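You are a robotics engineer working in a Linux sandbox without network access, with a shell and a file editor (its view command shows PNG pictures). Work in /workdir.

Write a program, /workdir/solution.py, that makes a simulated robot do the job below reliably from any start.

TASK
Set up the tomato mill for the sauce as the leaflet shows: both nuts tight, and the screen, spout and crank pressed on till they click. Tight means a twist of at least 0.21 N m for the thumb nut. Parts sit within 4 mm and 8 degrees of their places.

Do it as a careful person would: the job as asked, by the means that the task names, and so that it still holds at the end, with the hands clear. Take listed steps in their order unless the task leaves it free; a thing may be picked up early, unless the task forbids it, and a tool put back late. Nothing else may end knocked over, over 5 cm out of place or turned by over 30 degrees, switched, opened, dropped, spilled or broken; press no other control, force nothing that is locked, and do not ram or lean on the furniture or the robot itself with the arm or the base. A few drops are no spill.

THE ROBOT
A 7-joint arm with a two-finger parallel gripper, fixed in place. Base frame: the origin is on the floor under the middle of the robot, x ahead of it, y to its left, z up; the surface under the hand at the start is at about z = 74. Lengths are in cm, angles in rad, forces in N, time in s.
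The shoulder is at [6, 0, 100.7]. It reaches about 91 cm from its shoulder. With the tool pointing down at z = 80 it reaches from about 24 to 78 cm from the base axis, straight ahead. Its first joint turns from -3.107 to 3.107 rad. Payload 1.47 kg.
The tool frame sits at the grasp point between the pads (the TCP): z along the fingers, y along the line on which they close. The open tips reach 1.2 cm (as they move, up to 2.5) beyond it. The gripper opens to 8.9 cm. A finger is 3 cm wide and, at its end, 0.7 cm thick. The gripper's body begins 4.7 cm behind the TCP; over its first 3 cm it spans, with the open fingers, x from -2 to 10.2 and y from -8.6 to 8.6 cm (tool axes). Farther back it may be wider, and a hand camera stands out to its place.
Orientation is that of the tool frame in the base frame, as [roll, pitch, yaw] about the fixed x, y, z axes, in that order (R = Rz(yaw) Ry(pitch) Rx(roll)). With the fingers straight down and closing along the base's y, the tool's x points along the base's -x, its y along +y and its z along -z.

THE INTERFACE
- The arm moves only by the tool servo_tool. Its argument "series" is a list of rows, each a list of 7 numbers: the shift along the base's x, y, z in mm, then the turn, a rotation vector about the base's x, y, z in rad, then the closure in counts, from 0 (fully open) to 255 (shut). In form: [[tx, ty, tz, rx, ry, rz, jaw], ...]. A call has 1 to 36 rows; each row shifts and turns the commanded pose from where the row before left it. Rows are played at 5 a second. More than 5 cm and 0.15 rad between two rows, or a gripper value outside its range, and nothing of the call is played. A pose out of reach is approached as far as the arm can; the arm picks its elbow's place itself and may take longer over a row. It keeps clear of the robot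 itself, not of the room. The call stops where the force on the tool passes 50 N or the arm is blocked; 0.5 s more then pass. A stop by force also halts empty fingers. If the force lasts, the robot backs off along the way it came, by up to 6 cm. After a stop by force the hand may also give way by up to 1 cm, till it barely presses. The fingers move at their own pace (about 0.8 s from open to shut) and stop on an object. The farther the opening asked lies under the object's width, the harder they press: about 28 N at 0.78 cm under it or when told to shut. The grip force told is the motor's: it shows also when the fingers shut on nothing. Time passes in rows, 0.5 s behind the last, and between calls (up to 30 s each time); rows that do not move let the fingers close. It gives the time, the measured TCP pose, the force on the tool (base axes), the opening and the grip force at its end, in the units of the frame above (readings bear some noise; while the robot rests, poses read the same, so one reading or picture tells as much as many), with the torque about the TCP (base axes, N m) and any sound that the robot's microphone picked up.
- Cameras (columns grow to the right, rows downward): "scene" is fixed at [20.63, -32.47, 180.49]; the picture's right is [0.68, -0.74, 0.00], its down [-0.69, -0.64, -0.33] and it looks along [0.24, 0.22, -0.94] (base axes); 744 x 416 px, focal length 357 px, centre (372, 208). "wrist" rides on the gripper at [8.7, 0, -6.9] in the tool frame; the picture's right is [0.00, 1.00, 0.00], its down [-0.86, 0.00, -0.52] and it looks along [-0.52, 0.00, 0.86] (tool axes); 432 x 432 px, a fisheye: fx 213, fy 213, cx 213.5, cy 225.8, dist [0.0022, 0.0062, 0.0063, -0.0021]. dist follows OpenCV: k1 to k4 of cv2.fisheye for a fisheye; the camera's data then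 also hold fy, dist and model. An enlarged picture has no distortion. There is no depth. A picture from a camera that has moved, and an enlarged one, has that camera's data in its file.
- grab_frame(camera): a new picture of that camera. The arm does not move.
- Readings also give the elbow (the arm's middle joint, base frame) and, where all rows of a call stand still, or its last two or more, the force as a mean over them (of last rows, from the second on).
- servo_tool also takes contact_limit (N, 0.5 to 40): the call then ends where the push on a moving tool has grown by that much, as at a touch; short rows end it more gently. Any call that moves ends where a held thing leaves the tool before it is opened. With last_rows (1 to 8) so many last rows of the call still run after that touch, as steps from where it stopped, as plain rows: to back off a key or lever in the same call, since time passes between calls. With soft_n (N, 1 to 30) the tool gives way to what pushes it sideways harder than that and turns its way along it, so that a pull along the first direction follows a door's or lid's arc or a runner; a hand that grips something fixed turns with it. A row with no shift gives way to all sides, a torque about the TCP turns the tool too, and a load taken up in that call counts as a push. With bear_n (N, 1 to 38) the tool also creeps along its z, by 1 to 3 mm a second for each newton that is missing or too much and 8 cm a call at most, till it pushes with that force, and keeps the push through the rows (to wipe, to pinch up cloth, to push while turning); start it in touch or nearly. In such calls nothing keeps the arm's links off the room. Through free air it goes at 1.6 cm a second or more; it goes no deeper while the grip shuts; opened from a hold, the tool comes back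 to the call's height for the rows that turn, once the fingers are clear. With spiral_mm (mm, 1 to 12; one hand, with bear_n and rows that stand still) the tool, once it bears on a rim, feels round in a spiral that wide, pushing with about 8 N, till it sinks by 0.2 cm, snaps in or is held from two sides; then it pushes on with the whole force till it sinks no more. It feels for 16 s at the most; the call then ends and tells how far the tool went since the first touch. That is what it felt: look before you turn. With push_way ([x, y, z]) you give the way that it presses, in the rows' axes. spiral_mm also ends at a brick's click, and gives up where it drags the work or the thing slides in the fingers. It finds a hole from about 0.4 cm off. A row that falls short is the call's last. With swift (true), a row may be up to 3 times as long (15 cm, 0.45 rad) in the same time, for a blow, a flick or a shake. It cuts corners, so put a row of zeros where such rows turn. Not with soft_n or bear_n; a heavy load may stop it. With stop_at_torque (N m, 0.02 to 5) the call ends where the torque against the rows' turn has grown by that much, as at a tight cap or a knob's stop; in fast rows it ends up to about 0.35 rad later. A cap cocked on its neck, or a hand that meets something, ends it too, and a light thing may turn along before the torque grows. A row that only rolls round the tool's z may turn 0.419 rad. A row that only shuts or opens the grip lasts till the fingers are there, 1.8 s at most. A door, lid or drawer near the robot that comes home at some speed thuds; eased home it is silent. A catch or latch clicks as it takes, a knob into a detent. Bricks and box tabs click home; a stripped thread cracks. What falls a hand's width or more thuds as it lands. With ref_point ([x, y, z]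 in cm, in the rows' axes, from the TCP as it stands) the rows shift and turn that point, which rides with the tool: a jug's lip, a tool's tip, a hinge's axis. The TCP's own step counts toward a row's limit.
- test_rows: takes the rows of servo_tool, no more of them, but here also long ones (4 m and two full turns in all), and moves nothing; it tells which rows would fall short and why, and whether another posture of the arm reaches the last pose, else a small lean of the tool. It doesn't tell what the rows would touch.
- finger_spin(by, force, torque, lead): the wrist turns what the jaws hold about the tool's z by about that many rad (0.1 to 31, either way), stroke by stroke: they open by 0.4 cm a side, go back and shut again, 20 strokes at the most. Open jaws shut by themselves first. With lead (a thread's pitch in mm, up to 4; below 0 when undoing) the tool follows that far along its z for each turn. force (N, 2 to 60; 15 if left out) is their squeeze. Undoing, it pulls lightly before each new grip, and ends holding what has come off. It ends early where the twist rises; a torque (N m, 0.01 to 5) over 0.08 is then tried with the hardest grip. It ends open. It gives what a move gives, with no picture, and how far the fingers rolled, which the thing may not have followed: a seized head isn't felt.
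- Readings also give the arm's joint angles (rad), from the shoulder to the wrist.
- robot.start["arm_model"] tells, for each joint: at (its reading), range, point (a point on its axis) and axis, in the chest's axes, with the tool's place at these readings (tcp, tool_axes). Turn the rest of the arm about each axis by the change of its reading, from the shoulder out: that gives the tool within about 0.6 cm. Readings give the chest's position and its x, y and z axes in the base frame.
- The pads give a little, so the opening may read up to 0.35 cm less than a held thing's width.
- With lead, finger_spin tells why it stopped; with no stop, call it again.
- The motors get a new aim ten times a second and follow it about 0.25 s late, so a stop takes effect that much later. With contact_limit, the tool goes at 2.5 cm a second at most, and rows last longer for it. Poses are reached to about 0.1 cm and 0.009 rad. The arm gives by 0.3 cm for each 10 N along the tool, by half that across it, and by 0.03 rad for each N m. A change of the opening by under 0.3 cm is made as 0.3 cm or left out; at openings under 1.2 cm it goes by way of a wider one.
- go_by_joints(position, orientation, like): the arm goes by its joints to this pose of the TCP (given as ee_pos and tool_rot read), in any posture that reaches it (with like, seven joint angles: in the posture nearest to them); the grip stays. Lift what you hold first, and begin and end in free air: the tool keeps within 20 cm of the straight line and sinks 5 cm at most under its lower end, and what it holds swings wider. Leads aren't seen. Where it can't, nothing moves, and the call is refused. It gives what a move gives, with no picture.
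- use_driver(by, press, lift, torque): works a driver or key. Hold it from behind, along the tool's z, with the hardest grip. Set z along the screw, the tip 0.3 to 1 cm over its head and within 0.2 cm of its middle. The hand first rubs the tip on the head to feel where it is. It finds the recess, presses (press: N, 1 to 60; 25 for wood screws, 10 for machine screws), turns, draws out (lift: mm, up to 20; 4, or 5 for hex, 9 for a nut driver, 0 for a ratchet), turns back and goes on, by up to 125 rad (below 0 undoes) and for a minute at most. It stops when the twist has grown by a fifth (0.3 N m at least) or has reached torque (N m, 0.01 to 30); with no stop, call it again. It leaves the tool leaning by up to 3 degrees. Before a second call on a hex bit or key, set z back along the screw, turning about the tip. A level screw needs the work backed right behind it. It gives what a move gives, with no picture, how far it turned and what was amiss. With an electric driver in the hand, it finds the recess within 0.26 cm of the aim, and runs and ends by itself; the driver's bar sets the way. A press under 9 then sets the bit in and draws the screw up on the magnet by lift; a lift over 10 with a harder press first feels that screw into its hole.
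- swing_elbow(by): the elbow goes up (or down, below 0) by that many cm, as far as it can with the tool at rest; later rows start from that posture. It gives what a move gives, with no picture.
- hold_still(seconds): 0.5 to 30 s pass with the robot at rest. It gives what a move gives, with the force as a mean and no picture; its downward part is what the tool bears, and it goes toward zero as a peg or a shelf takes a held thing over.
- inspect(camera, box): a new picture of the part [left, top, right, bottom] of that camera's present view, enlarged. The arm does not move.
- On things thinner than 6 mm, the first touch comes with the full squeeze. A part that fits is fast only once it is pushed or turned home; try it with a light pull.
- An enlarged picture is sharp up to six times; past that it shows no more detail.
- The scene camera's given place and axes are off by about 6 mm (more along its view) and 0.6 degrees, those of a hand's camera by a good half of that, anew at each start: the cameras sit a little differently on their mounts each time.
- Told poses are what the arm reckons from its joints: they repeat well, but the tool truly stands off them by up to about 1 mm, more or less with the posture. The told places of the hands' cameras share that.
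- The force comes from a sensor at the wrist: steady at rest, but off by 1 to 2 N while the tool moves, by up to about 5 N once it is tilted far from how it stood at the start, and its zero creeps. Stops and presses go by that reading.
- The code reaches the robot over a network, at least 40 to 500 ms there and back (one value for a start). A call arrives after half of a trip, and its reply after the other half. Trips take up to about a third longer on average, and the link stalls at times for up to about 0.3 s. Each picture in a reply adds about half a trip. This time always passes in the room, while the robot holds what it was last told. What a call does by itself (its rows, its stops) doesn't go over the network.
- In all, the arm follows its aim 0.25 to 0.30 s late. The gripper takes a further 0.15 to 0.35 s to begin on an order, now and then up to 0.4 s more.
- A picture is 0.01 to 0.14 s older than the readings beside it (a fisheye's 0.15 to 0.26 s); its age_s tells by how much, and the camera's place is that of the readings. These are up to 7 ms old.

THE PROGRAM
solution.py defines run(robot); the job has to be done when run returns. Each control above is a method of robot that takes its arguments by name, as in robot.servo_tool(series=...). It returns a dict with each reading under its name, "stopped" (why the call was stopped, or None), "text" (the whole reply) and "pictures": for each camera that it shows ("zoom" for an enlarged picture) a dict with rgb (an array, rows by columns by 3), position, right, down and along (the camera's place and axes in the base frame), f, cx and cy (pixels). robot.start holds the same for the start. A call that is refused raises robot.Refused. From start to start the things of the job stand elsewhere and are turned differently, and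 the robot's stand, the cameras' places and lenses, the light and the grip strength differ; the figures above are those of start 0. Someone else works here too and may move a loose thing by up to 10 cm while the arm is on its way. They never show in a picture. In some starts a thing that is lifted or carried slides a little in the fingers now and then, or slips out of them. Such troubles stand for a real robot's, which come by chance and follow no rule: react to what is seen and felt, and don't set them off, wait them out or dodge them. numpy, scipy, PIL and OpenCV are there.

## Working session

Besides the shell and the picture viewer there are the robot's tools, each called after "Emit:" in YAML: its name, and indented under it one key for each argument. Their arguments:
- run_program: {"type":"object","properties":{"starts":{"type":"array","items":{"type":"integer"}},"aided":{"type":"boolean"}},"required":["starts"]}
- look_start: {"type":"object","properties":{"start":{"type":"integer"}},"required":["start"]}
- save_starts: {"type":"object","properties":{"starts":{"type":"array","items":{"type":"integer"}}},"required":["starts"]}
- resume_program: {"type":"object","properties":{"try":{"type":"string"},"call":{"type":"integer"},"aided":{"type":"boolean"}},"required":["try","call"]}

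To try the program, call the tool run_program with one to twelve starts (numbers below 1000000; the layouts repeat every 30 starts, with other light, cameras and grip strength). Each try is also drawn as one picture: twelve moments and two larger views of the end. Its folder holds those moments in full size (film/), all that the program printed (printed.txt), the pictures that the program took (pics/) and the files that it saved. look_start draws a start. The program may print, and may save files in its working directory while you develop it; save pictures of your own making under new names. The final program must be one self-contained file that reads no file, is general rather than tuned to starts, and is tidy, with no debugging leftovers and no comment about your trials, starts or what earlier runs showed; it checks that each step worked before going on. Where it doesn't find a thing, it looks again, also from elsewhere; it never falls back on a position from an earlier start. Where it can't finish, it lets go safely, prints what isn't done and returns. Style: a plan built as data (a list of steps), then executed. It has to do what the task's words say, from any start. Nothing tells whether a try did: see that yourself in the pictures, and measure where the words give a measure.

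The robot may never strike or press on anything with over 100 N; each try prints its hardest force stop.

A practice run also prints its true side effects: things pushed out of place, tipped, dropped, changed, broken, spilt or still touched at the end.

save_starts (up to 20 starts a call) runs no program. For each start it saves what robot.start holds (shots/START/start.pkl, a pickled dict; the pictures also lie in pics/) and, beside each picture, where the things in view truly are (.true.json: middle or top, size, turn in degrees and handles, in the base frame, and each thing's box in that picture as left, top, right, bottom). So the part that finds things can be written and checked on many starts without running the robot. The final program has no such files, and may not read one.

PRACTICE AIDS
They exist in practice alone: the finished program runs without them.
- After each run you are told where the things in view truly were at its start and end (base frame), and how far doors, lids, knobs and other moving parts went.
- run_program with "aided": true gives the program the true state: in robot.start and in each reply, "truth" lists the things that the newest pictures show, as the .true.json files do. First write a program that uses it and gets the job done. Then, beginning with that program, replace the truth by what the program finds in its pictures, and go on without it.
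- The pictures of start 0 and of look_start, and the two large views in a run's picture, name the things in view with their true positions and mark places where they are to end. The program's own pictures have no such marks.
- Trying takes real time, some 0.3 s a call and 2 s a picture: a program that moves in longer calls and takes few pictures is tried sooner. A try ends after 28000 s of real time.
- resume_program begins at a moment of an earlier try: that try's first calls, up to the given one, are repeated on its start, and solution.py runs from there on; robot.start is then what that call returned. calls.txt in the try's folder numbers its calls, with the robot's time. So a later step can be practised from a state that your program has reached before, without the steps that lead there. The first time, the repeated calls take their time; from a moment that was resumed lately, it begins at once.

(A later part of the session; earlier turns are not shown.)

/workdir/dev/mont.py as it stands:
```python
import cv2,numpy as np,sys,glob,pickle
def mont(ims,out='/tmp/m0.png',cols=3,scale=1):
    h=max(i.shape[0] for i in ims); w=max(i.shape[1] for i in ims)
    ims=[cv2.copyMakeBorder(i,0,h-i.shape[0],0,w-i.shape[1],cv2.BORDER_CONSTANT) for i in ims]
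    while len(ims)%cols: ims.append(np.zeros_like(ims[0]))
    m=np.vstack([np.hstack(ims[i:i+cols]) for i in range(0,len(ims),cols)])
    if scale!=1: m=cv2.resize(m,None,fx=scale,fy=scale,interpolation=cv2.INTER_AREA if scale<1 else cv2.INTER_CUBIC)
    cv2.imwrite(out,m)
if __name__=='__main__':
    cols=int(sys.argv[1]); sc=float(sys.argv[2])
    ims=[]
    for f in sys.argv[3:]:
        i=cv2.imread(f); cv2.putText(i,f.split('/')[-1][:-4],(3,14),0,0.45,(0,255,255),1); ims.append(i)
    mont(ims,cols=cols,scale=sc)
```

```bash
cd /workdir/dev; cat src/6_survey.py; sed -n 380,713p src/8_work.py
```

```text
# ---------------------------------------------------------------- finding the things

LEVEL, ANYHOW = (1, 1, 0.05, 0, 0, 0.1), (1, 1, 0.5, 0.08, 0.08, 0.15)
FROM_AFAR = (0.9, 0.6, 0.4, 0.25, 0.15)
NEARBY = np.vstack([patch(ORIGIN, 2.1, 0.3) + rise * EZ for rise in np.arange(-0.6, 3.1, 0.4)])


def calibrate(bench, pose):
    """Fits the base and the camera's mounting together to pictures from all round."""
    pictures = []
    for side, x, distance, tilt in ((-2.6, 0, 22, 0), (-1.6, 20, 32, 0.45), (-0.9, -2, 30, -0.1), (0, 0, 22, 0),
                                    (0.7, 18, 28, 0), (1.5, -2, 32, 0.45), (2.5, 0, 22, 0)):
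        point = carry(pose, (x, 0, 3))
        if bench.visit(bench.vantage(point, distance + more, bench.azimuth(point) + side, tilt) for more in (0, 4, -4)):
            pictures.append(bench.camera.zoom(carry(pose, SKINS["base"])))
    match = fit(bench.group("base"), pose, pictures, (1, 1, 0.02, 0.001, 0.001, 0.05),
                reaches=np.geomspace(1.2, 0.08, 10), camera_slack=(0.4, 0.4, 0.6, 0.008, 0.008, 0.008))
    if len(pictures) < 5 or match.share < 0.5:
        return False
    bench.camera.mount = bench.camera.mount @ match.fix
    bench.poses.update(base=match.pose, leaflet=match.pose @ LEAFLET)
    return True


def find_base(bench):
    shoulder = bench.arm.chain.shoulder

    def in_reach(places):
        return abs(np.linalg.norm(places[..., :2] - shoulder[:2], axis=-1) - 55) < 25

    for azimuth in (None, 0.3, -0.5, 1.1, -1.3, 1.9):
        if azimuth is not None:
            point = np.r_[shoulder[:2], TABLE] + 42 * turn(EZ * azimuth) @ EX
            bench.visit([bench.vantage(point, 48, azimuth, 0.54)])
        pictures = [bench.camera.wide()]
        for score, pose in seek(LOOKS["base"][0], bench.group("base"), shoulder, 90, in_reach, pictures, most=2):
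            middle = carry(pose, (9, 0, 3))
            views = (bench.vantage(middle, 42, bench.azimuth(middle) + side, 0.3) for side in (-1.5, 1.5, 0))
            if score < 0.15 or not bench.visit(views):
                continue
            match = fit(bench.group("base"), pose, [bench.camera.zoom(carry(pose, SKINS["base"]), 3.0)],
                        (2, 2, 0.3, 0.005, 0.005, 0.1), reaches=(2.0, 1.5, 1.0, 0.7, 0.5, 0.3, 0.2))
            if match.share > 0.45:
                bench.poses.update(base=match.pose, leaflet=match.pose @ LEAFLET)
                if calibrate(bench, upright(*match.pose[:2, 3], TABLE, heading(match.pose))):
                    return
    raise Hopeless("the mill's base was not found")


def free_ground(bench, level):
    """Tells which places lie on the work area and are not taken by a known thing that reaches over the level."""
    cloud = bench.cloud()
    taken = cKDTree(cloud[cloud[:, 2] > level, :2])

    def allowed(places):
        free = bench.in_area(places)
        free[free] = taken.query(places[free][:, :2], distance_upper_bound=1.0)[0] > 0.9
        return free
    return allowed


def overview(bench, points, sides, distance=44):
    """Wide pictures straight down on the points."""
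    return [bench.camera.wide() for point in points
            if bench.visit(bench.vantage(point, distance, bench.azimuth(point) + side, 0.5) for side in sides)]


def middle_of(name, pose):
    return carry(pose, SKINS[kind_of(name)].mean(0))


def size_of(kind):
    return np.ptp(SKINS[kind], axis=0).max()


def nudged(members, pose, pictures):
    """The pose, shifted a little to where it suits the pictures best; for a small thing, in each of many headings."""
    kind = members[0][0]
    yaws = np.arange(12 if size_of(kind) < 6 else 1) * np.pi / 6
    poses = [spun(pose, yaw, middle_of(kind, pose)) for yaw in yaws]
    return map(shifted, poses, NEARBY[scan(members, poses, NEARBY, pictures, 0.25).argmax(1)])


def confirm(bench, name, leads, rough=False):
    """Takes a close look at places where the thing may be, each with a list of poses, till it is seen beyond doubt.
    Records the best match, if that is good enough. A thing that has moved is looked at from two sides;
    with `rough` it may lie a little off all the poses. The wooden pusher shows faint edges on the wooden table,
    while a stray nut is easily mixed up with other small, dark shapes."""
    members, moved = bench.group(name), name in bench.moved
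    enough = {"pusher": 0.38, "nut": 0.6 if moved else 0.5}.get(kind_of(name), 0.5)
    best = Match(None, enough, None)
    for guesses in leads:
        points = np.vstack([carry(pose @ place, SKINS[kind][::3]) for pose in guesses for kind, place in members])
        middle, pictures = points.mean(0), []
        for side in (1.2, -1.2, 0):
            views = (bench.vantage(middle, distance, bench.azimuth(middle) + side, tilt)
                     for distance, tilt in product((32, 38), (0.25, 0.8 if pictures else 0.55)))
            if len(pictures) <= moved and bench.visit(views):
                pictures.append(bench.camera.zoom(points, 2.0))
        if rough and pictures:
            guesses = list(chain(guesses, *(nudged(members, pose, pictures) for pose in guesses)))
        matches = bench.matches(name, guesses, pictures, ANYHOW if moved else LEVEL, FROM_AFAR)
        best = next((match for match in matches
                     if match.share > best.share and bench.credible(name, match.pose, pictures)), best)
        if best.share > enough + 0.1:
            break
    if best.pose is not None:
        bench.poses.update({name: best.pose, **{part: best.pose @ place for part, place in members[1:]}})
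    return best.pose is not None


def search(bench, name, centre, radius, pictures):
    """Follows up the places where the pictures may show the thing; tells whether it was found.
    One that has moved may have toppled, or have landed on something low."""
    moved, leads = name in bench.moved, []
    allowed = free_ground(bench, TABLE + 1.8 if moved else 0)
    scored = [item for look in LOOKS[kind_of(name)][:None if moved else 1] if look.tint
              for item in seek(look, bench.group(name), centre, radius, allowed, pictures)]
    poses = [pose for score, pose in sorted(scored, key=lambda item: -item[0]) if score > 0.12]
    while poses:
        near = [apart(middle_of(name, pose), middle_of(name, poses[0])) < 3 for pose in poses]
        leads.append(list(compress(poses, near)) + [spun(poses[0], np.pi)] * (name == "housing"))
        poses = list(compress(poses, np.logical_not(near)))
    return confirm(bench, name, leads, moved)


def attitudes(kind, step):
    """Poses that touch the table with the thing's middle over the origin, their turns `step` apart:
    all that are not too high for a turned part, those near a plain rest for another."""
    if kind in SPINS:
        turns = [turn(EZ * yaw) @ turn(EY * pitch) @ turn(cross(SPINS[kind], EX) * np.pi / 2)
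                 for pitch in np.arange(-1.5, 1.55, step) for yaw in np.arange(0, 2 * np.pi, step / np.cos(pitch))]
    else:
        turns = [turn(EZ * yaw) @ turn(tilt) @ look.rest[:3, :3] for look in LOOKS[kind] if look.tint
                 for yaw, tilt in product(np.arange(0, 2 * np.pi, step), patch(ORIGIN, 0.5, step))]
    for axes in turns:
        points = SKINS[kind] @ axes.T
        middle, lowest = points.mean(0), points[:, 2].min()
        if middle[2] - lowest < 8:
            yield frame((-middle[0], -middle[1], TABLE - lowest), axes)


def rummage(bench, name, place):
    """Searches round the place, by edges alone, for a part that may have come to rest anyhow on other things."""
    kind, point = kind_of(name), np.r_[place[:2], TABLE + 3]
    pictures = [bench.camera.zoom(patch(point, 14, 2) + point[2] * EZ)
                for side, tilt in ((0, 0.54), (1.2, 0.25), (-1.2, 0.25), (2.4, 0.1))
                if bench.visit(bench.vantage(point, far, bench.azimuth(point) + side, tilt) for far in (36, 32, 40))]
    if not pictures:
        return False
    grain = np.clip(0.085 * size_of(kind), 0.3, 0.7)
    poses, line = list(attitudes(kind, 3.3 * grain / size_of(kind))), np.arange(0, 8, 1.2 * grain)
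    block, scored = np.array(list(product(line - 4, line - 4, line))), []
    for shifts in block + patch(point, 12, 8)[:, None]:
        scores = scan(bench.group(name), poses, shifts, pictures, grain, count=50)
        scored += [(scores[i].max(), shifted(poses[i], shifts[scores[i].argmax()]))
                   for i in np.argsort(-scores.max(1))[:6]]
    guesses = [pose for _, pose in sorted(scored, key=lambda item: -item[0])[:24]]
    keep(pictures, f'rummage{bench.arm.robot.n}.pkl'); save_state(bench, f'r{bench.arm.robot.n}'); log('RUMMAGE', name, point, len(poses), np.sort([s for s, _ in scored])[-4:])  #DBG
    leads = ([match.pose] for match in bench.matches(name, guesses, pictures, ANYHOW, FROM_AFAR)
             if match.share > 0.36 and bench.credible(name, match.pose, pictures))
    return confirm(bench, name, list(islice(leads, 3)), True)


def survey(bench, names):
    """Finds the named things anywhere on the work area, from other sides if need be."""
    base = bench.poses["base"]
    for sides, stations in (((0, 0.5, -0.5), ((-30, -8), (3, -8), (36, -8))),
                            ((1.6, -1.6), ((-36, 5), (-14, -14), (20, -14), (42, 0))),
                            ((-1.6, 1.6), ((-42, -10), (-22, 10), (3, -16), (8, 12), (36, 8)))):
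        pictures = overview(bench, carry(base, [(x, y, 0) for x, y in stations]), sides)
        names = [name for name in names if not (pictures and search(bench, name, carry(base, (4, 0, 0)), 68, pictures))]
        if not names:
            return
    raise Hopeless("not found: " + ", ".join(names))


def look_again(bench, name, place=None, others=()):
    """Finds a thing that may have moved: where it was or in the other poses, then round the place, then anywhere."""
    holder, last = bench.holder_of(name), bench.poses.get(name)
    if holder:
        look_again(bench, holder)
        if last is None or apart(last[:3, 3], bench.poses[name][:3, 3]) > 0.6:
            return
    bench.moved.add(name)
    for member in (name, *(part for part, _ in bench.group(name)[1:])):
        bench.poses.pop(member, None)
    if last is not None:
        place = middle_of(name, last) if place is None else place
        for poses, rough in ((others, False), ([last], True)):
            if any(apart(middle_of(name, pose), place) < 10 for pose in poses) and confirm(bench, name, [poses], rough):
                return
        pictures = overview(bench, [np.r_[place[:2], TABLE]], (0, 0.8, -0.8), 36)
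        if pictures and search(bench, name, place, 14, pictures):
            return
        haunts = [place] + [pose[:3, 3] for pose in others[:1] if apart(pose[:3, 3], place) > 8]
        if name in GRIPS and any(rummage(bench, name, haunt) for haunt in haunts):
            return
    survey(bench, [name])
        if not self.in_place:
            self.attempt()

    def aim_at(self, distance):
        """The tool pose that holds the part that far from its seat."""
        return shifted(self.lined_up(self.part, self.seat), -distance * self.way) @ inverse(self.bench.in_hand)

    def measure_mill(self):
        """Takes a picture of the seat's surroundings and finds the drift in it."""
        bench = self.bench
        names = [name for name in sorted(bench.mill)
                 if name != self.name and (name != "base" or self.step.parent == "base")]
        members = [(kind_of(name), bench.poses[name]) for name in names]
        points = np.vstack([self.points(*member) for member in members])
        picture = self.camera.zoom(points[np.linalg.norm(points - self.seat[:3, 3], axis=1) < 10])
        match = fit(members, self.drift, [picture], (0.08, 0.08, 0.05, 0.002, 0.002, 0.003), frame(self.seat[:3, 3]),
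                    (0.25, 0.15, 0.08, 0.06), [*bench.bodies([self.name, *names]), (self.kind, self.part)])
        if match.share > 0.35:
            self.drift = match.pose

    def sight(self):
        """Measures the held part and its seat from where the hand stands."""
        self.arm.rest()
        if self.measure_held() == np.inf:
            self.fail("the {} is not seen in the hand")
        self.measure_mill()

    def bring(self):
        bench, arm, step = self.bench, self.arm, self.step
        stance = self.placing(bench.in_hand, arm.width, bench.cloud([self.name]))
        if stance is None:
            self.fail("the {} cannot be brought to its seat in this grip")
        bench.travel(stance.path[0], stance.postures[0])
        self.sight()
        if step.run > step.sight:
            arm.line(self.aim_at(step.run))
            if not arm.line(self.aim_at(step.sight), 0.5, contact_limit=6):
                self.fail("the {} met something before its seat")
            self.sight()
        arm.line(self.aim_at(step.sight))
        self.idle, self.heard = arm.force, len(arm.clicks)

    def straighten(self):
        """Grasps a part that hangs loose on the mill and lifts it back onto its line."""
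        self.grasp(*self.choose(self.part) or self.fail("no grip on the {} is in reach"))
        self.arm.line(self.aim_at(max(self.left, 0)), 0.3)
        self.idle = self.arm.force

    def put(self):
        self.enter()
        self.press(self.step.push)
        self.release()
        self.open_and_withdraw()
        self.check()

    def slide(self, distance, force):
        """Goes on along the way till the part is that far from its seat or the force has grown so much."""
        return self.arm.line(shifted(self.arm.aim, (self.left - distance) * self.way), 0.2, contact_limit=force)

    def enter(self):
        """Slides the part on. One that has shifted in the fingers is aimed afresh; where it bears on a rim,
        the hand feels round for the hole."""
        arm, step = self.arm, self.step
        for _ in range(4):
            if self.slide(0.5 if step.push else step.stop, 5) and step.push:
                self.slide(step.stop, step.push)
            if any(self.clicks):
                return
            if self.measure_held() > 0.3:
                log('REAIM')  #DBG
                arm.line(shifted(arm.aim, (self.left - step.sight) * self.way), 0.5)
                self.sight()
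                arm.line(self.aim_at(step.sight))
            elif self.left < step.within:
                return
            else:
                arm.play([np.zeros(6)] * 3, bear_n=8, spiral_mm=4, push_way=self.way.tolist())
                arm.aim = shifted(arm.tool, max(self.push, 0) / 20 * self.way)
                self.ease()
        self.fail("the {} does not go in")

    def press(self, force):
        """Pushes along the way, a little harder each time, till a click is heard or the force is reached.
        After a click the push stays on, since the least pull may undo the fit behind it."""
        arm = self.arm
        if force:
            for _ in range(20):
                enough = self.locked or self.push > force or self.left < -0.5
                if enough or not arm.line(shifted(arm.aim, 0.2 * self.way)):
                    break
            if not self.locked:
                self.ease()

    def ease(self):
        """Takes the push off."""
        arm = self.arm
        arm.line(shifted(arm.aim, min((arm.tool - arm.aim)[:3, 3] @ self.way, 0) * self.way), 0.5)

    def release(self):
        """Books the part as lying on the mill's line, as far along as the hand has brought it."""
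        pose = self.lined_up(self.part, shifted(self.seat, -max(self.left, 0) * self.way))
        self.bench.poses[self.name], self.bench.held = inverse(self.drift) @ pose, None
        self.bench.mill.add(self.name)
        self.drift = np.eye(4)

    def check(self):
        """Measures where the part sits on the mill. The crank may hang askew till it has clicked."""
        bench = self.bench
        bench.open_up(self.arm.width)
        self.measure_mill()
        level = abs(upright(0, 0, 0, -heading(self.part))[:3, :3] @ self.way)
        sags = (0, -0.08) if self.kind == "crank" and not self.locked else (0,)
        match = bench.matches(self.name, [self.part @ frame(axes=turn(EY * sag)) for sag in sags],
                              [self.camera.zoom(self.points(self.kind, self.part))],
                              np.r_[0.08 + 0.2 * level, 0.02, 0.03, 0.01], (0.4, 0.25, 0.15, 0.08, 0.06))[0]
        bench.poses[self.name], self.drift = inverse(self.drift) @ match.pose, np.eye(4)
        log('CHECK', self.name, match.share, twist_of(inverse(self.seat) @ self.part)[:3]); truth_log(bench, self.name, match.pose)  #DBG
        if match.share < (0.33 if self.kind in ("crank", "pusher", "nut") else 0.5):
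            self.fail("the {} is not seen in its place")

    def shove(self, force):
        """Pushes the part home by its outer end, with the side of the shut fingers."""
        bench, arm = self.bench, self.arm
        core = SKINS[self.kind][np.hypot(*SKINS[self.kind][:, 1:].T) < 1.5]
        reach = (core @ -self.step.way).max() + FINGER_BREADTH / 2
        below = -0.7 if self.kind == "bush" else 1.7
        paths = []
        for roll, back in product(LEANS, (0, np.pi)):
            axes = turn(EX * roll) @ DOWN @ turn(EZ * back)
            place = -(self.left + reach + 0.7) * self.step.way + (below - tip_reach(0)) * axes[:, 2]
            tool = self.seat @ frame(place, axes)
            paths.append([backed(tool, 6), shifted(tool, self.left * self.way), tool])
        stance = best_stance(bench, paths, 0, bench.cloud([self.name]),
                             drawback=lambda path: float(path[0][:3, 0] @ self.way > 0))
        self.reach_in(stance, 0)
        self.idle = arm.force
        bench.held, bench.in_hand = self.name, inverse(shifted(stance.path[-1], 0.7 * self.way)) @ self.part
        self.slide(-1.0, min(force, 8))
        self.press(force)
        self.release()
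        arm.line(shifted(arm.aim, -0.8 * self.way))
        self.withdraw()

    def reach_in(self, stance, width):
        """Takes the empty hand, with that opening, into the stance."""
        if stance is None:
            self.fail("the {} is out of reach")
        self.arm.jaws(width)
        self.bench.travel(stance.path[0], stance.postures[0])
        if not self.arm.line(stance.path[-1], 0.5, contact_limit=5):
            self.fail("the hand met something on its way to the {}")

    def push_in(self):
        self.shove(7)

    def click_on(self):
        self.shove(HARDEST_PUSH)

    def draw_back(self):
        """Draws the worm against its stop by the end of its shaft."""
        bench, arm = self.bench, self.arm
        bush = carry(inverse(self.seat), bench.poses["bush"][:3, 3])
        end = bush[0] - 0.9 - FINGER_BREADTH / 2, 0, 0
        paths = [approach(self.seat @ grip.tool) for grip in grips(end, 1.0, (0.7,), rolls=LEANS)]
        stance = best_stance(bench, paths, 2.5, bench.cloud())
        self.reach_in(stance, 2.5)
        arm.jaws(0)
        if arm.width < 1.6:
            arm.line(shifted(arm.aim, 1.8 * self.way), 0.2, contact_limit=4)
            self.ease()
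        self.open_and_withdraw()

    def pinch_on(self):
        """For the crank. The worm would give way to a plain push, so one fingertip bears on the bush and brakes
        the shaft, while the other closes on the hub."""
        bench, arm = self.bench, self.arm
        bush = carry(inverse(self.seat), bench.poses["bush"][:3, 3])
        toe, slant = np.array([bush[0] - 0.25, 0, 0]), turn(EY * -0.25)
        home = (toe[0] + 2.0) / slant[0, 0]

        def pose(width, roll, side):
            axes = turn(EX * roll) @ slant @ DOWN @ turn(EZ * side)
            tips = toe + turn(EX * roll) @ (1.1 * EZ - width / 2 * slant[:, 0])
            return self.seat @ frame(tips - tip_reach(width) * axes[:, 2], axes)

        widths = home + max(self.left, 0) + np.arange(0.7, -0.8, -0.32)
        options = {(roll, side): [backed(pose(widths[0], roll, side), distance) for distance in (6, 0.8)]
                   for roll, side in product(LEANS, (np.pi / 2, -np.pi / 2))}
        stance = best_stance(bench, options.values(), widths[0], bench.cloud())
        self.reach_in(stance, widths[0])
        arm.rest()
        choice = next(key for key, path in options.items() if path is stance.path)
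        idle, down = arm.force, self.seat[:3, :3] @ turn(EX * choice[0]) @ -EZ
        arm.line(pose(widths[0], *choice), 0.3, contact_limit=5)
        for _ in range(8):
            missing = BRAKE - (idle - arm.force) @ down
            if missing < 2:
                break
            arm.line(shifted(arm.aim, min(missing / 50, 0.3) * down))
        load = (arm.aim - pose(widths[0], *choice))[:3, 3] + 0.3 * self.way
        for width in widths[1:]:
            arm.set_jaws(width)
            arm.line(shifted(pose(width, *choice), load))
            arm.rest()
            log('x', width - home, arm.width - home, (arm.force - idle) @ self.seat[:3, :3], carry(inverse(self.seat), carry(arm.tool, [(0, s * arm.width / 2, tip_reach(arm.width)) for s in (-1, 1)])).round(2).tolist(), self.locked)  #DBG
            if self.locked:
                break
        arm.line(shifted(arm.aim, -0.3 * self.way))
        arm.line(shifted(pose(width, *choice), -0.3 * down - 0.3 * self.way))
        self.withdraw()
        bench.poses[self.name] = self.seat

    def tighten(self):
        """Winds the nut down in strokes that keep clear of the housing, and draws it tight."""
        bench, arm = self.bench, self.arm
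        options = []
        for yaw in (np.pi / 2, -np.pi / 2):
            middle = self.seat @ frame((0.7 + tip_reach(2.7)) * EZ, turn(EZ * yaw) @ DOWN)
            postures = arm.chain.follow([backed(middle, 7), rolled(middle, -STROKE / 2), rolled(middle, STROKE / 2)])
            if postures:
                options.append((abs(postures[0][6]), middle, postures[0]))
        if not options:
            self.fail("the {} is out of reach")
        _, middle, posture = min(options, key=lambda option: option[0])
        bench.travel(backed(middle, 7), posture)
        arm.set_jaws(NUT_OPENING + 0.4)
        if not (arm.line(backed(middle, 3)) and arm.line(middle, 0.3, contact_limit=5)):
            self.fail("the hand met something on its way to the {}")
        arm.jaws(0)
        for _ in range(30):
            if arm.width < NUT_OPENING - 0.4:
                middle = shifted(middle, 0.6 * (arm.tool - middle)[:3, 3] @ arm.tool[:3, 1] * arm.tool[:3, 1])
            arm.jaws(NUT_OPENING)
            arm.line(rolled(middle, STROKE / 2))
            free = all(arm.strokes(4, STROKE, NUT_OPENING, 0.15) for _ in range(3))
            self.tight = not free and self.draw_tight(middle)
            if self.tight:
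                bench.poses[self.name] = self.seat
                break
        arm.jaws(NUT_OPENING)
        arm.line(middle)
        self.withdraw()

    def draw_tight(self, middle):
        """One slow stroke, which ends once the twist stays high; tells whether it did."""
        arm, twists = self.arm, [0.0, 0.0]
        arm.jaws(NUT_OPENING)
        arm.line(rolled(middle, -STROKE / 2))
        arm.jaws(0)
        for roll in np.linspace(-0.45, 0.5, 20) * STROKE:
            arm.line(rolled(middle, roll))
            twists.append(-arm.torque @ middle[:3, 2])
            tight = np.median(twists[-3:]) > TIGHT
            if tight or (len(twists) > 7 and max(twists) < 0.1):
                break
        log('TWIST', np.round(twists[-5:], 2), tight)  #DBG
        return tight


PLAN = [
    Step("bowl", "base", (8.7, 0, 1.4), -EZ, 2.5, 2.5),
    Step("cup", "base", (18.3, 0, 1.4), -EZ, 2.5, 2.5),
    Step("housing", "base", (0, 0, 12.55), -EZ, 4.0, 4.0),
    Step("far nut", "base", (0, 5.8, 9.68), -EZ, 5.0, 2.3, 0.1, 0.95, finish=Fitter.tighten, locks=True),
    Step("near nut", "base", (0, -5.8, 9.68), -EZ, 5.0, 2.3, 0.1, 0.95, finish=Fitter.tighten, locks=True),
    Step("worm", "housing", (-3.2, 0, 0), -EX, 15.8, 8.5, 5.1, 5.4, finish=Fitter.push_in),
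    Step("screen", "housing", (2.8, 0, 0), -EX, 12.4, 2.3, -0.4, 0.8, PUSH_IN_GRIP, Fitter.click_on, True),
    Step("spout", "screen", (11.2, 0, 0), -EX, 3.0, 3.0, -0.4, 0.8, PUSH_IN_GRIP, Fitter.click_on, True),
    Step("bush", "housing", (-7.05, 0, 0), EX, 5.0, 5.0, finish=Fitter.push_in),
    Step("crank", "housing", (-8.2, 0, 0), EX, 3.0, 3.0, 0.1, 0.8, finish=Fitter.pinch_on, locks=True),
    Step("hopper", "housing", (0, 0, 3.72), -EZ, 3.3, 3.3, within=0.3),
    Step("pusher", "hopper", (0, 0, -0.6), -EZ, 9.5, 3.6),
]
STEPS = {step.part: step for step in PLAN}
TO_FIND = ["hopper", "rack", "bowl", "cup", "rest", "housing", "pusher", "far nut", "near nut"]
TO_REVIEW = ["bowl", "cup", "spout", "screen", "crank"]


def carry_out(fitter, action):
    """Does the action; after a trouble, finds out how things stand and goes on from there."""
    bench, name = fitter.bench, None
    for count in range(10):
        try:
            if name:
                bench.arm.rest()
                fitter.drift, fitter.stances = np.eye(4), {}
                Handler(bench, STEPS[bench.held or name]).recover()
            if count % 4 == 3:
                for other in bench.loose:
                    look_again(bench, other)
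            return (fitter.attempt if name else action)()
        except (Trouble, bench.arm.robot.Refused) as trouble:
            print(f"{fitter.name}: {trouble}")
            log('TROUBLE', trouble); bench.arm.rest(); snap(bench, f'trouble{bench.arm.robot.n}'); save_state(bench, f't{bench.arm.robot.n}')  #DBG
            name = trouble.part if getattr(trouble, "part", None) in STEPS else fitter.name
    raise Hopeless(f"the {fitter.name} could not be fitted")


def give_up(bench):
    """Lays down what the hand holds and takes the hand away."""
    arm = bench.arm
    with suppress(Trouble, arm.robot.Refused):
        if bench.holding:
            handler = Handler(bench, STEPS[bench.held])
            handler.back_out()
            handler.lay_down(lambda pose: True)
    with suppress(arm.robot.Refused):
        if bench.holding:
            arm.line(shifted(arm.aim, (TABLE - arm.aim[2, 3]) * EZ), 0.5, contact_limit=4)
        arm.jaws(arm.width + 1.0)
        arm.line(backed(arm.aim, 6.0), 0.5, contact_limit=8)


def run(robot):
    robot = Spy(robot)  #DBG
    bench, fitters, undone = Bench(robot), {}, [step.part for step in PLAN]
    try:
        find_base(bench)
        survey(bench, TO_FIND)
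        for step in PLAN:
            save_state(bench, PLAN.index(step)); log('== step', step.part)  #DBG
            fitter = fitters[step.part] = Fitter(bench, step)
            carry_out(fitter, fitter.attempt)
            undone.remove(step.part)
        save_state(bench, 12); log('== review')  #DBG
        for name in TO_REVIEW:
            undone.append(name)
            carry_out(fitters[name], fitters[name].review)
            undone.remove(name)
        log('ALL DONE')  #DBG
        print("The mill is set up.")
    except Exception as trouble:
        give_up(bench)
        print(f"Stopped: {trouble}. Not done: {', '.join(undone)}.")
```

```bash
cd /workdir/dev; sed -n 530,545p ../runs/067_start125/log.txt | cut -c1-220; ls ../runs/067_start125/pics | grep -E "^(50|51|52|53|54|55|56)[0-9]_.*png" | tr '\n' ' '; grep -n "505\|506\|507" ../runs/067_start125/calls.txt | cut -c1-250; python3 mont.py 2 1.0 ../runs/067_start125/film/08_1080s.png ../runs/067_start125/film/09_1286s.png ../runs/067_start125/film/10_1566s.png ../runs/067_start125/film/11_1807s.png
```

```text
  #496 hold_ t1011 r1385  {'seconds': 0.5} [60.36 23.82 89.  ] F [0.1 0.  0.3] T [-0.02  0.    0.02] w 8.880 0.000  mean force: [0.06, 0.15, 0.37]
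 fit104 pusher share 0.47 [60.29 23.77 73.96] yaw 0.1 moved [-0.08 -0.04 -0.02] [-0.12  0.23  0.01]  n1 first 0.47
  #498 servo t1012 r1387 [-0.02 -0.01 -0.02] {'contact_limit': 5} [60.36 23.82 89.  ] F [0.  0.2 0.2] T [-0.05 -0.01  0.02] w 8.880 0.000  
 fit105 pusher share 0.48 [60.29 23.77 73.95] yaw 0.1 moved [-0.    0.   -0.01] [ 0.03 -0.01  0.  ]  n1 first 0.48
  #500 servo t1014 r1389 [0. 0. 0.]  [60.36 23.82 89.  ] F [0.  0.1 0.3] T [-0.04 -0.01  0.03] w 4.460 0.100  mean force: [0.06, 0.12, 0.35]
  #501 servo t1016 r1390 [-0.02 -0.01 -4.51] {'contact_limit': 5} [60.34 23.81 84.48] F [-0.5  0.2  0.7] T [-0.05 -0.08  0.02] w 4.460 0.100  
  #502 servo t1018 r1392 [0. 0. 0.]  [60.34 23.81 84.52] F [-0.7 -0.2  1.2] T [-0.04 -0.04  0.03] w 2.570 27.500  mean force: [-0.63, -0.01, 1.0]
  #503 servo t1022 r1394 [0.01 0.   6.  ] {'contact_limit': 15} [60.36 23.81 90.49] F [-0.4  0.4 -0.1] T [-0.07 -0.07  0.03] w 2.570 27.600  
  #504 go_by t1024 r1397   [ 60.34  23.85 113.62] F [ 0.   0.3 -0.2] T [-0.06 -0.01  0.02] w 2.570 27.800 [ 0.4   0.61  0.02  0.69 -0.02  1.85 -0.1 ] 
  #505 go_by t1025 r1398   [ 59.79  17.02 114.55] F [ 2.7 -5.2  0.1] T [ 0.49  0.23 -0.02] w 0.000 23.000 [ 0.32  0.43 -0.01  0.95 -0.01  1.77 -0.04] heard: thud | stopped: the held thing left the tool; the commanded pos
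TROUBLE the arm was stopped on its way: the held thing left the tool; the commanded pose is now the measured one
  #506 hold_ t1026 r1399  {'seconds': 0.5} [ 59.52  17.63 114.8 ] F [-0.4  0.1  0.4] T [-0.04 -0.06  0.02] w 0.000 22.800  mean force: [-0.35, 0.23, 0.28]
== state t507 at call 507
  #508 hold_ t1028 r1400  {'seconds': 0.5} [ 59.53  17.63 114.78] F [-0.3  0.1  0.4] T [-0.03 -0.05  0.02] w 0.000 22.700  mean force: [-0.32, 0.12, 0.37]
  #509 servo t1029 r1401 [0. 0. 0.]  [ 59.53  17.63 114.78] F [-0.4  0.1  0.4] T [-0.04 -0.06  0.02] w 1.090 0.100  mean force: [-0.32, 0.11, 0.38]
  #510 servo t1030 r1402 [0.02 0.07 4.  ]  [ 59.57  17.75 118.77] F [-0.3  0.4 -0.1] T [-0.09 -0.06  0.02] w 1.090 0.200  
510_zoom.png 511_zoom.png 518_zoom.png 520_zoom.png 528_zoom.png 529_zoom.png 532_zoom.png 537_zoom.png 538_zoom.png 543_zoom.png 545_zoom.png 554_wrist.png 561_zoom.png 564_zoom.png 567_wrist.png 222:222 505.2 s go_by_joints
223:223 506.2 s go_by_joints
224:224 507.4 s hold_still
225:225 507.5 s inspect
226:226 507.8 s inspect
505:505 1025.2 s go_by_joints
506:506 1026.3 s hold_still
507:507 1026.5 s grab_frame
732:732 1506.9 s go_by_joints
```

View /tmp/m0.png

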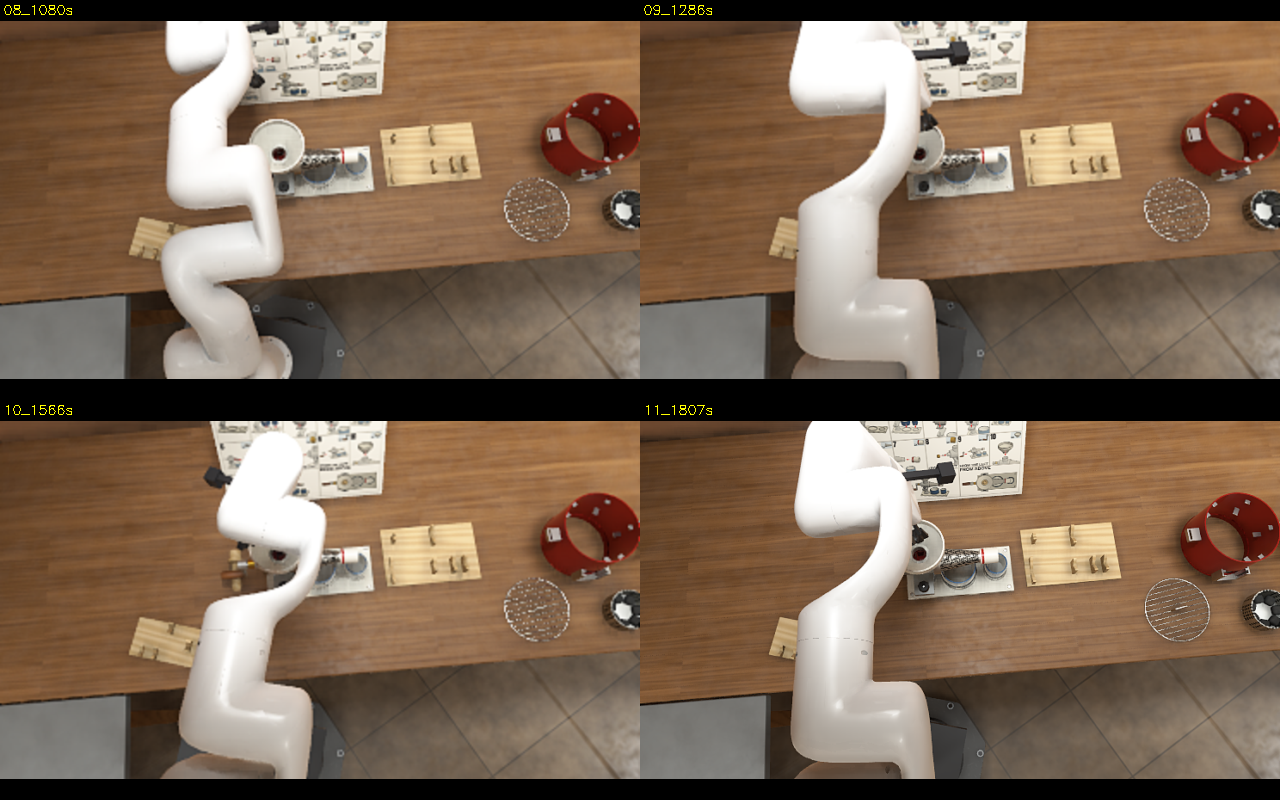

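```bash
cd /workdir/dev; P=../runs/067_start125/pics; python3 mont.py 3 0.9 $P/554_wrist.png $P/561_zoom.png $P/564_zoom.png $P/567_wrist.png $P/545_zoom.png $P/543_zoom.png; cat src/3_see.py | sed -n 1,347p
```

```text
# ---------------------------------------------------------------- seeing

class Picture:
    """A picture with its camera's pose; `hand` is the hand's shape and pose."""

    def __init__(self, data, pose, hand):
        self.rgb = data["rgb"].astype(np.float32)
        self.pose = pose
        self.dist = data.get("dist") if data.get("model") == "fisheye" else None
        self.focus = np.array([data["f"], data.get("fy", data["f"])])
        self.centre = np.array([data["cx"], data["cy"]]) - 0.4 * (self.dist is not None)
        self.size = np.array(self.rgb.shape[1::-1])
        self.hand = hand
        self.cache = {}

    @property
    def eye(self):
        return self.pose[:3, 3]

    def project(self, points):
        """Pixels of points in the base frame; those behind the camera land far outside."""
        local = (points - self.eye) @ self.pose[:3, :3]
        flat = local[..., :2] / np.maximum(local[..., 2:], 1e-3)
        if self.dist is not None:
            r = np.maximum(np.linalg.norm(flat, axis=-1, keepdims=True), 1e-9)
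            angle = np.arctan(r)
            flat = flat / r * angle * np.polyval([*self.dist[::-1], 1], angle ** 2)
        return flat * self.focus + self.centre

    def taken_from(self, pose):
        other = copy(self)
        other.pose = pose
        return other

    def holds(self, pixels, margin=3):
        return ((pixels > margin) & (pixels < self.size - 1 - margin)).all(-1)

    def shows(self, points):
        """Whole pixels (rows, columns) of far points, and which of them are in view beside the hand."""
        if "free" not in self.cache:
            free = np.ones(self.rgb.shape[:2], np.uint8)
            shape, tool = self.hand
            for low, high in shape.blocks:
                corners = carry(tool, list(product(*np.linspace(low - 0.1, high + 0.1, 5).T)))
                corners = corners[(corners - self.eye) @ self.pose[:3, 2] > 1]
                if len(corners):
                    cv2.fillConvexPoly(free, cv2.convexHull(self.project(corners).astype(np.int32)), 0)
            v, u = np.indices(free.shape)
            lit = self.dist is None or np.hypot(u - self.centre[0], v - self.centre[1]) < 1.1 * self.focus[0]
            self.cache["free"] = (free > 0) & lit
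        pixels = self.project(points)
        inside = self.holds(pixels)
        u, v = np.moveaxis(np.round(pixels * inside[..., None]).astype(int), -1, 0)
        return v, u, inside & self.cache["free"][v, u]

    def scale(self, point):
        """Pixels to the cm near that point."""
        u, v = across(unit(point - self.eye))
        a, b = self.project(point + 0.01 * np.array([u, v])) - self.project(point)
        return 100 * np.sqrt(abs(a[0] * b[1] - a[1] * b[0]))

    def blurred(self, sigma):
        key = "blur", round(max(sigma, 0.7) * 3) / 3
        if key not in self.cache:
            self.cache[key] = cv2.GaussianBlur(self.rgb, (0, 0), key[1])
        return self.cache[key]

    def edge_map(self, sigma):
        """For eight directions, how surely an edge runs across that direction near each pixel."""
        key = "edges", round(2 * np.log2(max(sigma, 0.7))) / 2
        if key not in self.cache:
            sigma = 2 ** key[1]
            image = self.blurred(0.6 * sigma)
            gx, gy = (cv2.Sobel(image, -1, *d, ksize=1) * max(1, 0.5 * sigma) / 2 for d in ((1, 0), (0, 1)))
            light = image.mean(2) + 25
            maps = np.array([contrast(gx * np.cos(a) + gy * np.sin(a)) / light for a in np.arange(8) * np.pi / 8])
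            maps = sureness(np.maximum(maps - 1.5 * np.roll(maps, 4, 0), 0)).astype(np.float32)
            self.cache[key] = np.array([cv2.GaussianBlur(m, (0, 0), 0.5 * sigma)
                                        - 0.6 * cv2.GaussianBlur(m, (0, 0), 4 * sigma) for m in maps])
        return self.cache[key]

    def outline(self, bodies, gap, screens=(), hand=True):
        """The edge points of (kind, pose) bodies that nothing hides, and their normals in the picture."""
        points, tangents = [], []
        for body in bodies:
            kind, pose = body
            p, t = SHAPES[kind].edges(carry(inverse(pose), self.eye), gap)
            p, t = carry(pose, p), t @ pose[:3, :3].T
            covers = [(SHAPES[other[0]], other[1], 0.0) for other in (*bodies, *screens) if other is not body]
            seen = np.ones(len(p), bool)
            for shape, place, margin in covers + [(*self.hand, 0.1)] * hand:
                back = inverse(place)
                seen[seen] = ~shape.hides(carry(back, p[seen]), carry(back, self.eye), margin)
            points.append(p[seen])
            tangents.append(t[seen])
        points, tangents = np.vstack(points), np.vstack(tangents)
        along = unit(self.project(points + 0.01 * tangents) - self.project(points) + 1e-9)
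        return points, along[:, ::-1] * (-1, 1)

    def edge_offsets(self, pixels, normals, reach):
        """The four strongest edges along each normal: how far off they lie and how sure they are."""
        image = self.blurred(reach / 12)
        steps = np.arange(-np.ceil(reach) - 1, np.ceil(reach) + 1.1, 0.5)
        strip = 0
        for side in (-2, 0, 2):
            beside = pixels + side * normals[:, ::-1] * (1, -1)
            at = (beside[:, None] + steps[:, None] * normals[:, None]).astype(np.float32)
            strip = strip + cv2.remap(image, at, None, cv2.INTER_LINEAR, borderMode=cv2.BORDER_REPLICATE) / 3
        slope = contrast(strip[:, 2:] - strip[:, :-2])
        before, here, after = slope[:, :-2], slope[:, 1:-1], slope[:, 2:]
        peak = (here > before) & (here >= after)
        offsets = steps[2:-2] + peak * 0.25 * (after - before) / np.maximum(2 * here - before - after, 1e-6)
        strength = peak * here / (strip[:, 2:-2].mean(2) + 25)
        best = np.argsort(-strength, 1)[:, :4]
        return np.take_along_axis(offsets, best, 1), sureness(np.take_along_axis(strength, best, 1))


def contrast(change):
    """The size of a change of colour, with hue counting more than brightness."""
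    grey = change.mean(-1)
    return np.sqrt(grey ** 2 + 6 * ((change - grey[..., None]) ** 2).mean(-1))


def sureness(strength):
    return strength ** 2 / (strength ** 2 + 0.04 ** 2)


@dataclass
class Match:
    """A fitted pose, the share of its edges that were met, and the camera's correction."""
    pose: np.ndarray
    share: float
    fix: np.ndarray


def share_of(match):
    return match.share


def fit(members, pose, pictures, slack, pivot=None, reaches=(0.3, 0.15, 0.08), screens=(), camera_slack=(0,) * 6):
    """Moves a rigid group of (kind, pose in the group) until its edges lie on those of the pictures.

    `slack` tells how far it may shift along and turn about the axes of `pivot`; with `camera_slack`
    the camera's mounting is fitted too.
    """
    pivot = frame(pose[:3, 3]) if pivot is None else pivot
    slack = np.r_[slack, camera_slack]
    free = np.flatnonzero(slack)
    x, share = np.zeros(12), 0.0

    def motion(values):
        return pivot @ twist(values[:6]) @ inverse(pivot)

    for reach in reaches:
        rows, offsets, weights, widths, trust = [], [], [], [], []
        bodies = [(kind, motion(x) @ pose @ place) for kind, place in members]
        for picture in pictures:
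            view = picture.taken_from(picture.pose @ twist(x[6:]))
            scale = view.scale(pivot[:3, 3])
            points, normals = view.outline(bodies, max(5 / scale, 0.1), screens)
            pixels = view.project(points)
            inside = view.holds(pixels)
            if inside.sum() < 8:
                continue
            points, normals, pixels = carry(inverse(motion(x)), points[inside]), normals[inside], pixels[inside]
            nudged = [picture.taken_from(picture.pose @ twist(near[6:])).project(carry(motion(near), points))
                      for near in x + 1e-3 * np.eye(12)[free]]
            rows.append(((nudged - pixels) * normals).sum(2).T / 1e-3)
            width = np.clip(reach * scale, 2.5, 30)
            o, w = view.edge_offsets(pixels, normals, width)
            offsets.append(o)
            weights.append(w)
            widths.append(np.full((len(o), 1), width))
            trust.append(np.full((len(o), 1), min(1.0, 16 / len(o)) / max(0.5, 0.02 * scale) ** 2))
        if not rows:
            return Match(pose, 0.0, np.eye(4))
        rows, offsets, weights, widths, trust = map(np.vstack, (rows, offsets, weights, widths, trust))
        step, prior = np.zeros(len(free)), 1 / slack[free] ** 2
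        for narrow in (0.6, 0.5, 0.4, 0.3, 0.3, 0.25):
            sigma = np.maximum(widths * narrow, 0.9)
            belief = weights * np.exp(-0.5 * ((offsets - (rows @ step)[:, None]) / sigma) ** 2)
            share = belief.max(1).mean()
            belief *= trust / (belief.sum(1, keepdims=True) + 0.15)
            step = np.linalg.solve(rows.T @ (rows * belief.sum(1, keepdims=True)) + np.diag(prior),
                                   rows.T @ (belief * offsets).sum(1) - prior * x[free])
        x[free] += step
    return Match(motion(x) @ pose, share, twist(x[6:]))


def scan(members, poses, shifts, pictures, grain, screens=(), count=90):
    """Edge scores, rows for the poses of a group and columns for shifts of them."""
    scores = np.zeros((len(poses), len(shifts)))
    middle = shifts.mean(0)
    length = sum(SHAPES[kind].length for kind, _ in members)
    for i, pose in enumerate(poses):
        total, seen = 0.0, 0.0
        bodies = [(kind, shifted(pose, middle) @ place) for kind, place in members]
        for picture in pictures:
            points, normals = picture.outline(bodies, length / count / 1.6, screens, hand=False)
            bins = np.round(np.arctan2(normals[:, 1], normals[:, 0]) * 8 / np.pi).astype(int) % 8
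            v, u, inside = picture.shows(points + (shifts - middle)[:, None])
            total = total + (picture.edge_map(grain * picture.scale(bodies[0][1][:3, 3]))[bins, v, u] * inside).sum(1)
            seen = seen + inside.sum(1)
        scores[i] = total / np.maximum(seen, 0.5 * count)
    return scores


def patch(centre, radius, step):
    """Level shifts on a grid that fill a disc."""
    line = np.arange(-(radius // step), radius // step + 1) * step
    grid = np.stack(np.meshgrid(line, line, [0.0]), -1).reshape(-1, 3)
    return grid[np.linalg.norm(grid, axis=1) <= radius + 1e-6] + (centre[0], centre[1], 0)


def spun(pose, angle, about=None):
    """The pose turned round the vertical through its origin or through that point."""
    pivot = frame(pose[:3, 3] if about is None else about)
    return pivot @ upright(0, 0, 0, angle) @ inverse(pivot) @ pose


def tints(picture):
    """Log brightness, red over green and green over blue, all measured against the table top."""
    if "tints" not in picture.cache:
        log = np.log(picture.blurred(1.0) + 6)
        values = np.dstack([log.mean(2), log[..., 0] - log[..., 1], log[..., 1] - log[..., 2]])
        top = patch(picture.eye, 45, 1.5) + TABLE * EZ
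        v, u, inside = picture.shows(top[np.hypot(top[:, 0], top[:, 1]) > 42])
        sample = values[v[inside], u[inside]] if inside.sum() > 30 else values.reshape(-1, 3)
        warm = sample[:, 1] + sample[:, 2]
        low, high = np.percentile(warm, (40, 85))
        picture.cache["tints"] = values - np.median(sample[(warm >= low) & (warm <= high)], 0)
    return picture.cache["tints"]


TINTS = {
    "white": lambda light, red, yellow: (light > 0.0) & (red + yellow < -0.25),
    "grey": lambda light, red, yellow: (light > -0.7) & (red + yellow < -0.2),
    "black": lambda light, red, yellow: (light < -0.15) & (red + yellow < -0.2),
    "steel": lambda light, red, yellow: red + yellow < -0.2,
    "brass": lambda light, red, yellow: yellow - red > 0.25,
    "beech": lambda light, red, yellow: (light > -0.1) & (red < -0.02) & (yellow > -0.2),
    "red": lambda light, red, yellow: red > 0.3,
}


def tinted(pictures, points, tint):
    """For each point, the share of its views that show the tint."""
    hits, views = 0.0, 0.0
    for picture in pictures:
        v, u, inside = picture.shows(points)
        hits = hits + (TINTS[tint](*np.moveaxis(tints(picture)[v, u], -1, 0)) & inside)
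        views = views + inside
    return hits / np.maximum(views, 1)


def ring(r, z, count=6):
    a = np.arange(count) * 2 * np.pi / count
    return np.column_stack([r * np.cos(a), r * np.sin(a), np.full(count, z)])


def spine(axis, first, last):
    return np.outer(np.linspace(first, last, 5), axis)


def lying(near, far, axis=EX):
    """The pose of a turned part that rests on two (along, radius) points of its profile."""
    along, radius = np.add(near, far) / 2
    slope = np.arctan2(near[1] - far[1], far[0] - near[0])
    return frame(axes=turn(EY * slope)) @ frame((-along, 0, radius), turn(cross(axis, EX) * np.pi / 2))


@dataclass
class Look:
    """A way for a thing to rest on the table, and how to search for it: by its tint at some of its points,
    with that grain and in so many headings. From a way that has no tint it tips over into the one before."""
    rest: np.ndarray
    tint: str = None
    spots: np.ndarray = None
    grain: float = 0.0
    yaws: int = 1


STANDING = np.eye(4)
X_UP, X_DOWN, Z_DOWN = turn(EY * -np.pi / 2), turn(EY * np.pi / 2), turn(EY * np.pi)
# The usual way comes first, the one farthest from it last.
LOOKS = {
    "base": [Look(frame((-9, 0, 0)), "white",
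                  np.array([(x, y, 1.2) for x in (8, 13, 19) for y in (-4, 0, 4)]), 0.7, 90)],
    "housing": [Look(frame((0, 0, 3.5)), "grey",
                     np.array([(x, y, -2.9) for x in (-1.5, 1.5) for y in (-6.6, -5, 5, 6.6)]), 0.4, 60)],
    "rack": [Look(STANDING, "red", np.array([(x, 4.55, 5.5) for x in (-4, -2, 0, 2, 4, 6)]), 0.6, 90),
             Look(STANDING, "beech", np.array([(x, y, 0.65) for x in (-11, -4, 4, 11) for y in (1, 7)]), 0.6, 90)],
    "rest": [Look(STANDING, "beech", np.array([(-7, 3, 0.65), (-4, 3, 0.65), (-4, 0.5, 0.65), (4, 3, 0.65),
                                               (4, -3, 0.65), (7, -3, 0.65), (7, 3, 0.65)]), 0.5, 72)],
    "bowl": [Look(STANDING, "grey", ring(2.0, 4.9), 0.3)],
    "cup": [Look(STANDING, "grey", ring(1.2, 4.9), 0.25),
            Look(lying((1.6, 2.8), (4.96, 2.8), EZ), "steel", spine(EZ, 1, 4), 0.3, 36),
            Look(frame((0, 0, 4.96), Z_DOWN), "steel", ring(1.2, 0), 0.25)],
    "hopper": [Look(STANDING, "white", ring(4.0, 7.0), 0.3),
               Look(lying((0, 2), (5.55, 6), EZ), "steel", ring(3.0, 5.0), 0.4, 48),
               Look(lying((0, 5.2), (5.55, 6), EZ), yaws=12),
               Look(frame((0, 0, 7.4), Z_DOWN), "steel", ring(4.0, 3.3), 0.3)],
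    "pusher": [Look(STANDING, "beech", np.vstack([ring(1.6, 3.0), ring(0.4, 10.8, 3)]), 0.25),
               Look(lying((3, 2.1), (10.3, 1.22), EZ), "beech", spine(EZ, 1, 10), 0.3, 60)],
    "nut": [Look(STANDING, "black", ring(0.8, 2.0), 0.2),
            Look(lying((0.7, 1.3), (1.8, 1.3), EZ), "black", ring(0.6, 1.2), 0.2, 24),
            Look(frame((0, 0, 2), Z_DOWN), "black", ring(0.9, 0.5), 0.2)],
    "worm": [Look(lying((0, 2.33), (8, 2.33)), "red", spine(EX, 1, 14), 0.4, 72)],
    "screen": [Look(lying((1.6, 3.4), (12.4, 1.39)), "steel", spine(EX, 1, 11), 0.35, 60)],
    "spout": [Look(lying((0, 1.8), (4.2, 1.8)), "white", spine(EX, 1.3, 3.8), 0.25, 36),
              Look(frame(axes=X_UP), "steel", ring(1.3, 4.2) @ X_UP, 0.25),
              Look(frame((0, 0, 4.2), X_DOWN), "steel", ring(1.3, -0.5) @ X_DOWN, 0.25)],
    "bush": [Look(lying((-0.75, 1.1), (0.75, 1.1)), "brass", spine(EX, -0.5, 0.5), 0.2, 18),
             Look(frame((0, 0, 0.75), X_DOWN), "brass", ring(0.85, 0.75) @ X_DOWN, 0.2)],
    "crank": [Look(frame((3, 3.5, 1.2), turn(EX * -1.556)), "steel", spine(EX, -1.7, -0.3), 0.3, 60),
              Look(frame((3, 0, 7.9), turn(EX * -0.24)), yaws=12),
              Look(frame((3, -3.5, 1.2), turn(EX * 1.556)), "steel", spine(EX, -1.7, -0.3), 0.3, 60)],
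}


def seek(look, members, centre, radius, allowed, pictures, most=4):
    """The best distinct poses, with their scores, for a thing that rests at an allowed place round the centre."""
    step, middle = 1.1 * look.grain, inverse(look.rest)[:3, 3]
    line = np.arange(-(radius // step), radius // step + 1) * step
    grid = np.stack(np.meshgrid(line + centre[0], line + centre[1], [0.0], indexing="ij"), -1)[:, :, 0]
    open_ground, heights = allowed(grid), carry(look.rest, look.spots)[:, 2].round(1)
    layers = {z: tinted(pictures, grid + (TABLE + z) * EZ, look.tint) for z in set(heights)}
    tiles = np.add.outer(1000 * (np.arange(len(line)) // 22), np.arange(len(line)) // 22)
    leads = []
    for yaw in np.arange(look.yaws) * 2 * np.pi / look.yaws:
        stand = upright(0, 0, TABLE, yaw) @ look.rest
        offsets = np.round(carry(stand, look.spots)[:, :2] / step).astype(int)
        colour = open_ground * np.mean([np.roll(layers[z], -offset, (0, 1)) for z, offset in zip(heights, offsets)], 0)
        good = colour > 0.4
        for tile in np.unique(tiles[good]):
            chosen = good & (tiles == tile)
            leads.append((colour[chosen], stand, grid[chosen]))
    found = []
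    for colour, stand, places in leads:
        scores = scan(members, [stand], places, pictures, look.grain)[0] * (0.5 + 0.5 * colour)
        found.append((scores.max(), shifted(stand, places[scores.argmax()])))
    best = []
    for score, pose in sorted(found, key=lambda item: -item[0]):
        if len(best) < most and all(apart(carry(pose, middle), carry(other, middle)) > 2
                                    or angle_between(pose, other) > 0.5 for _, other in best):
            best.append((score, pose))
    return best
```

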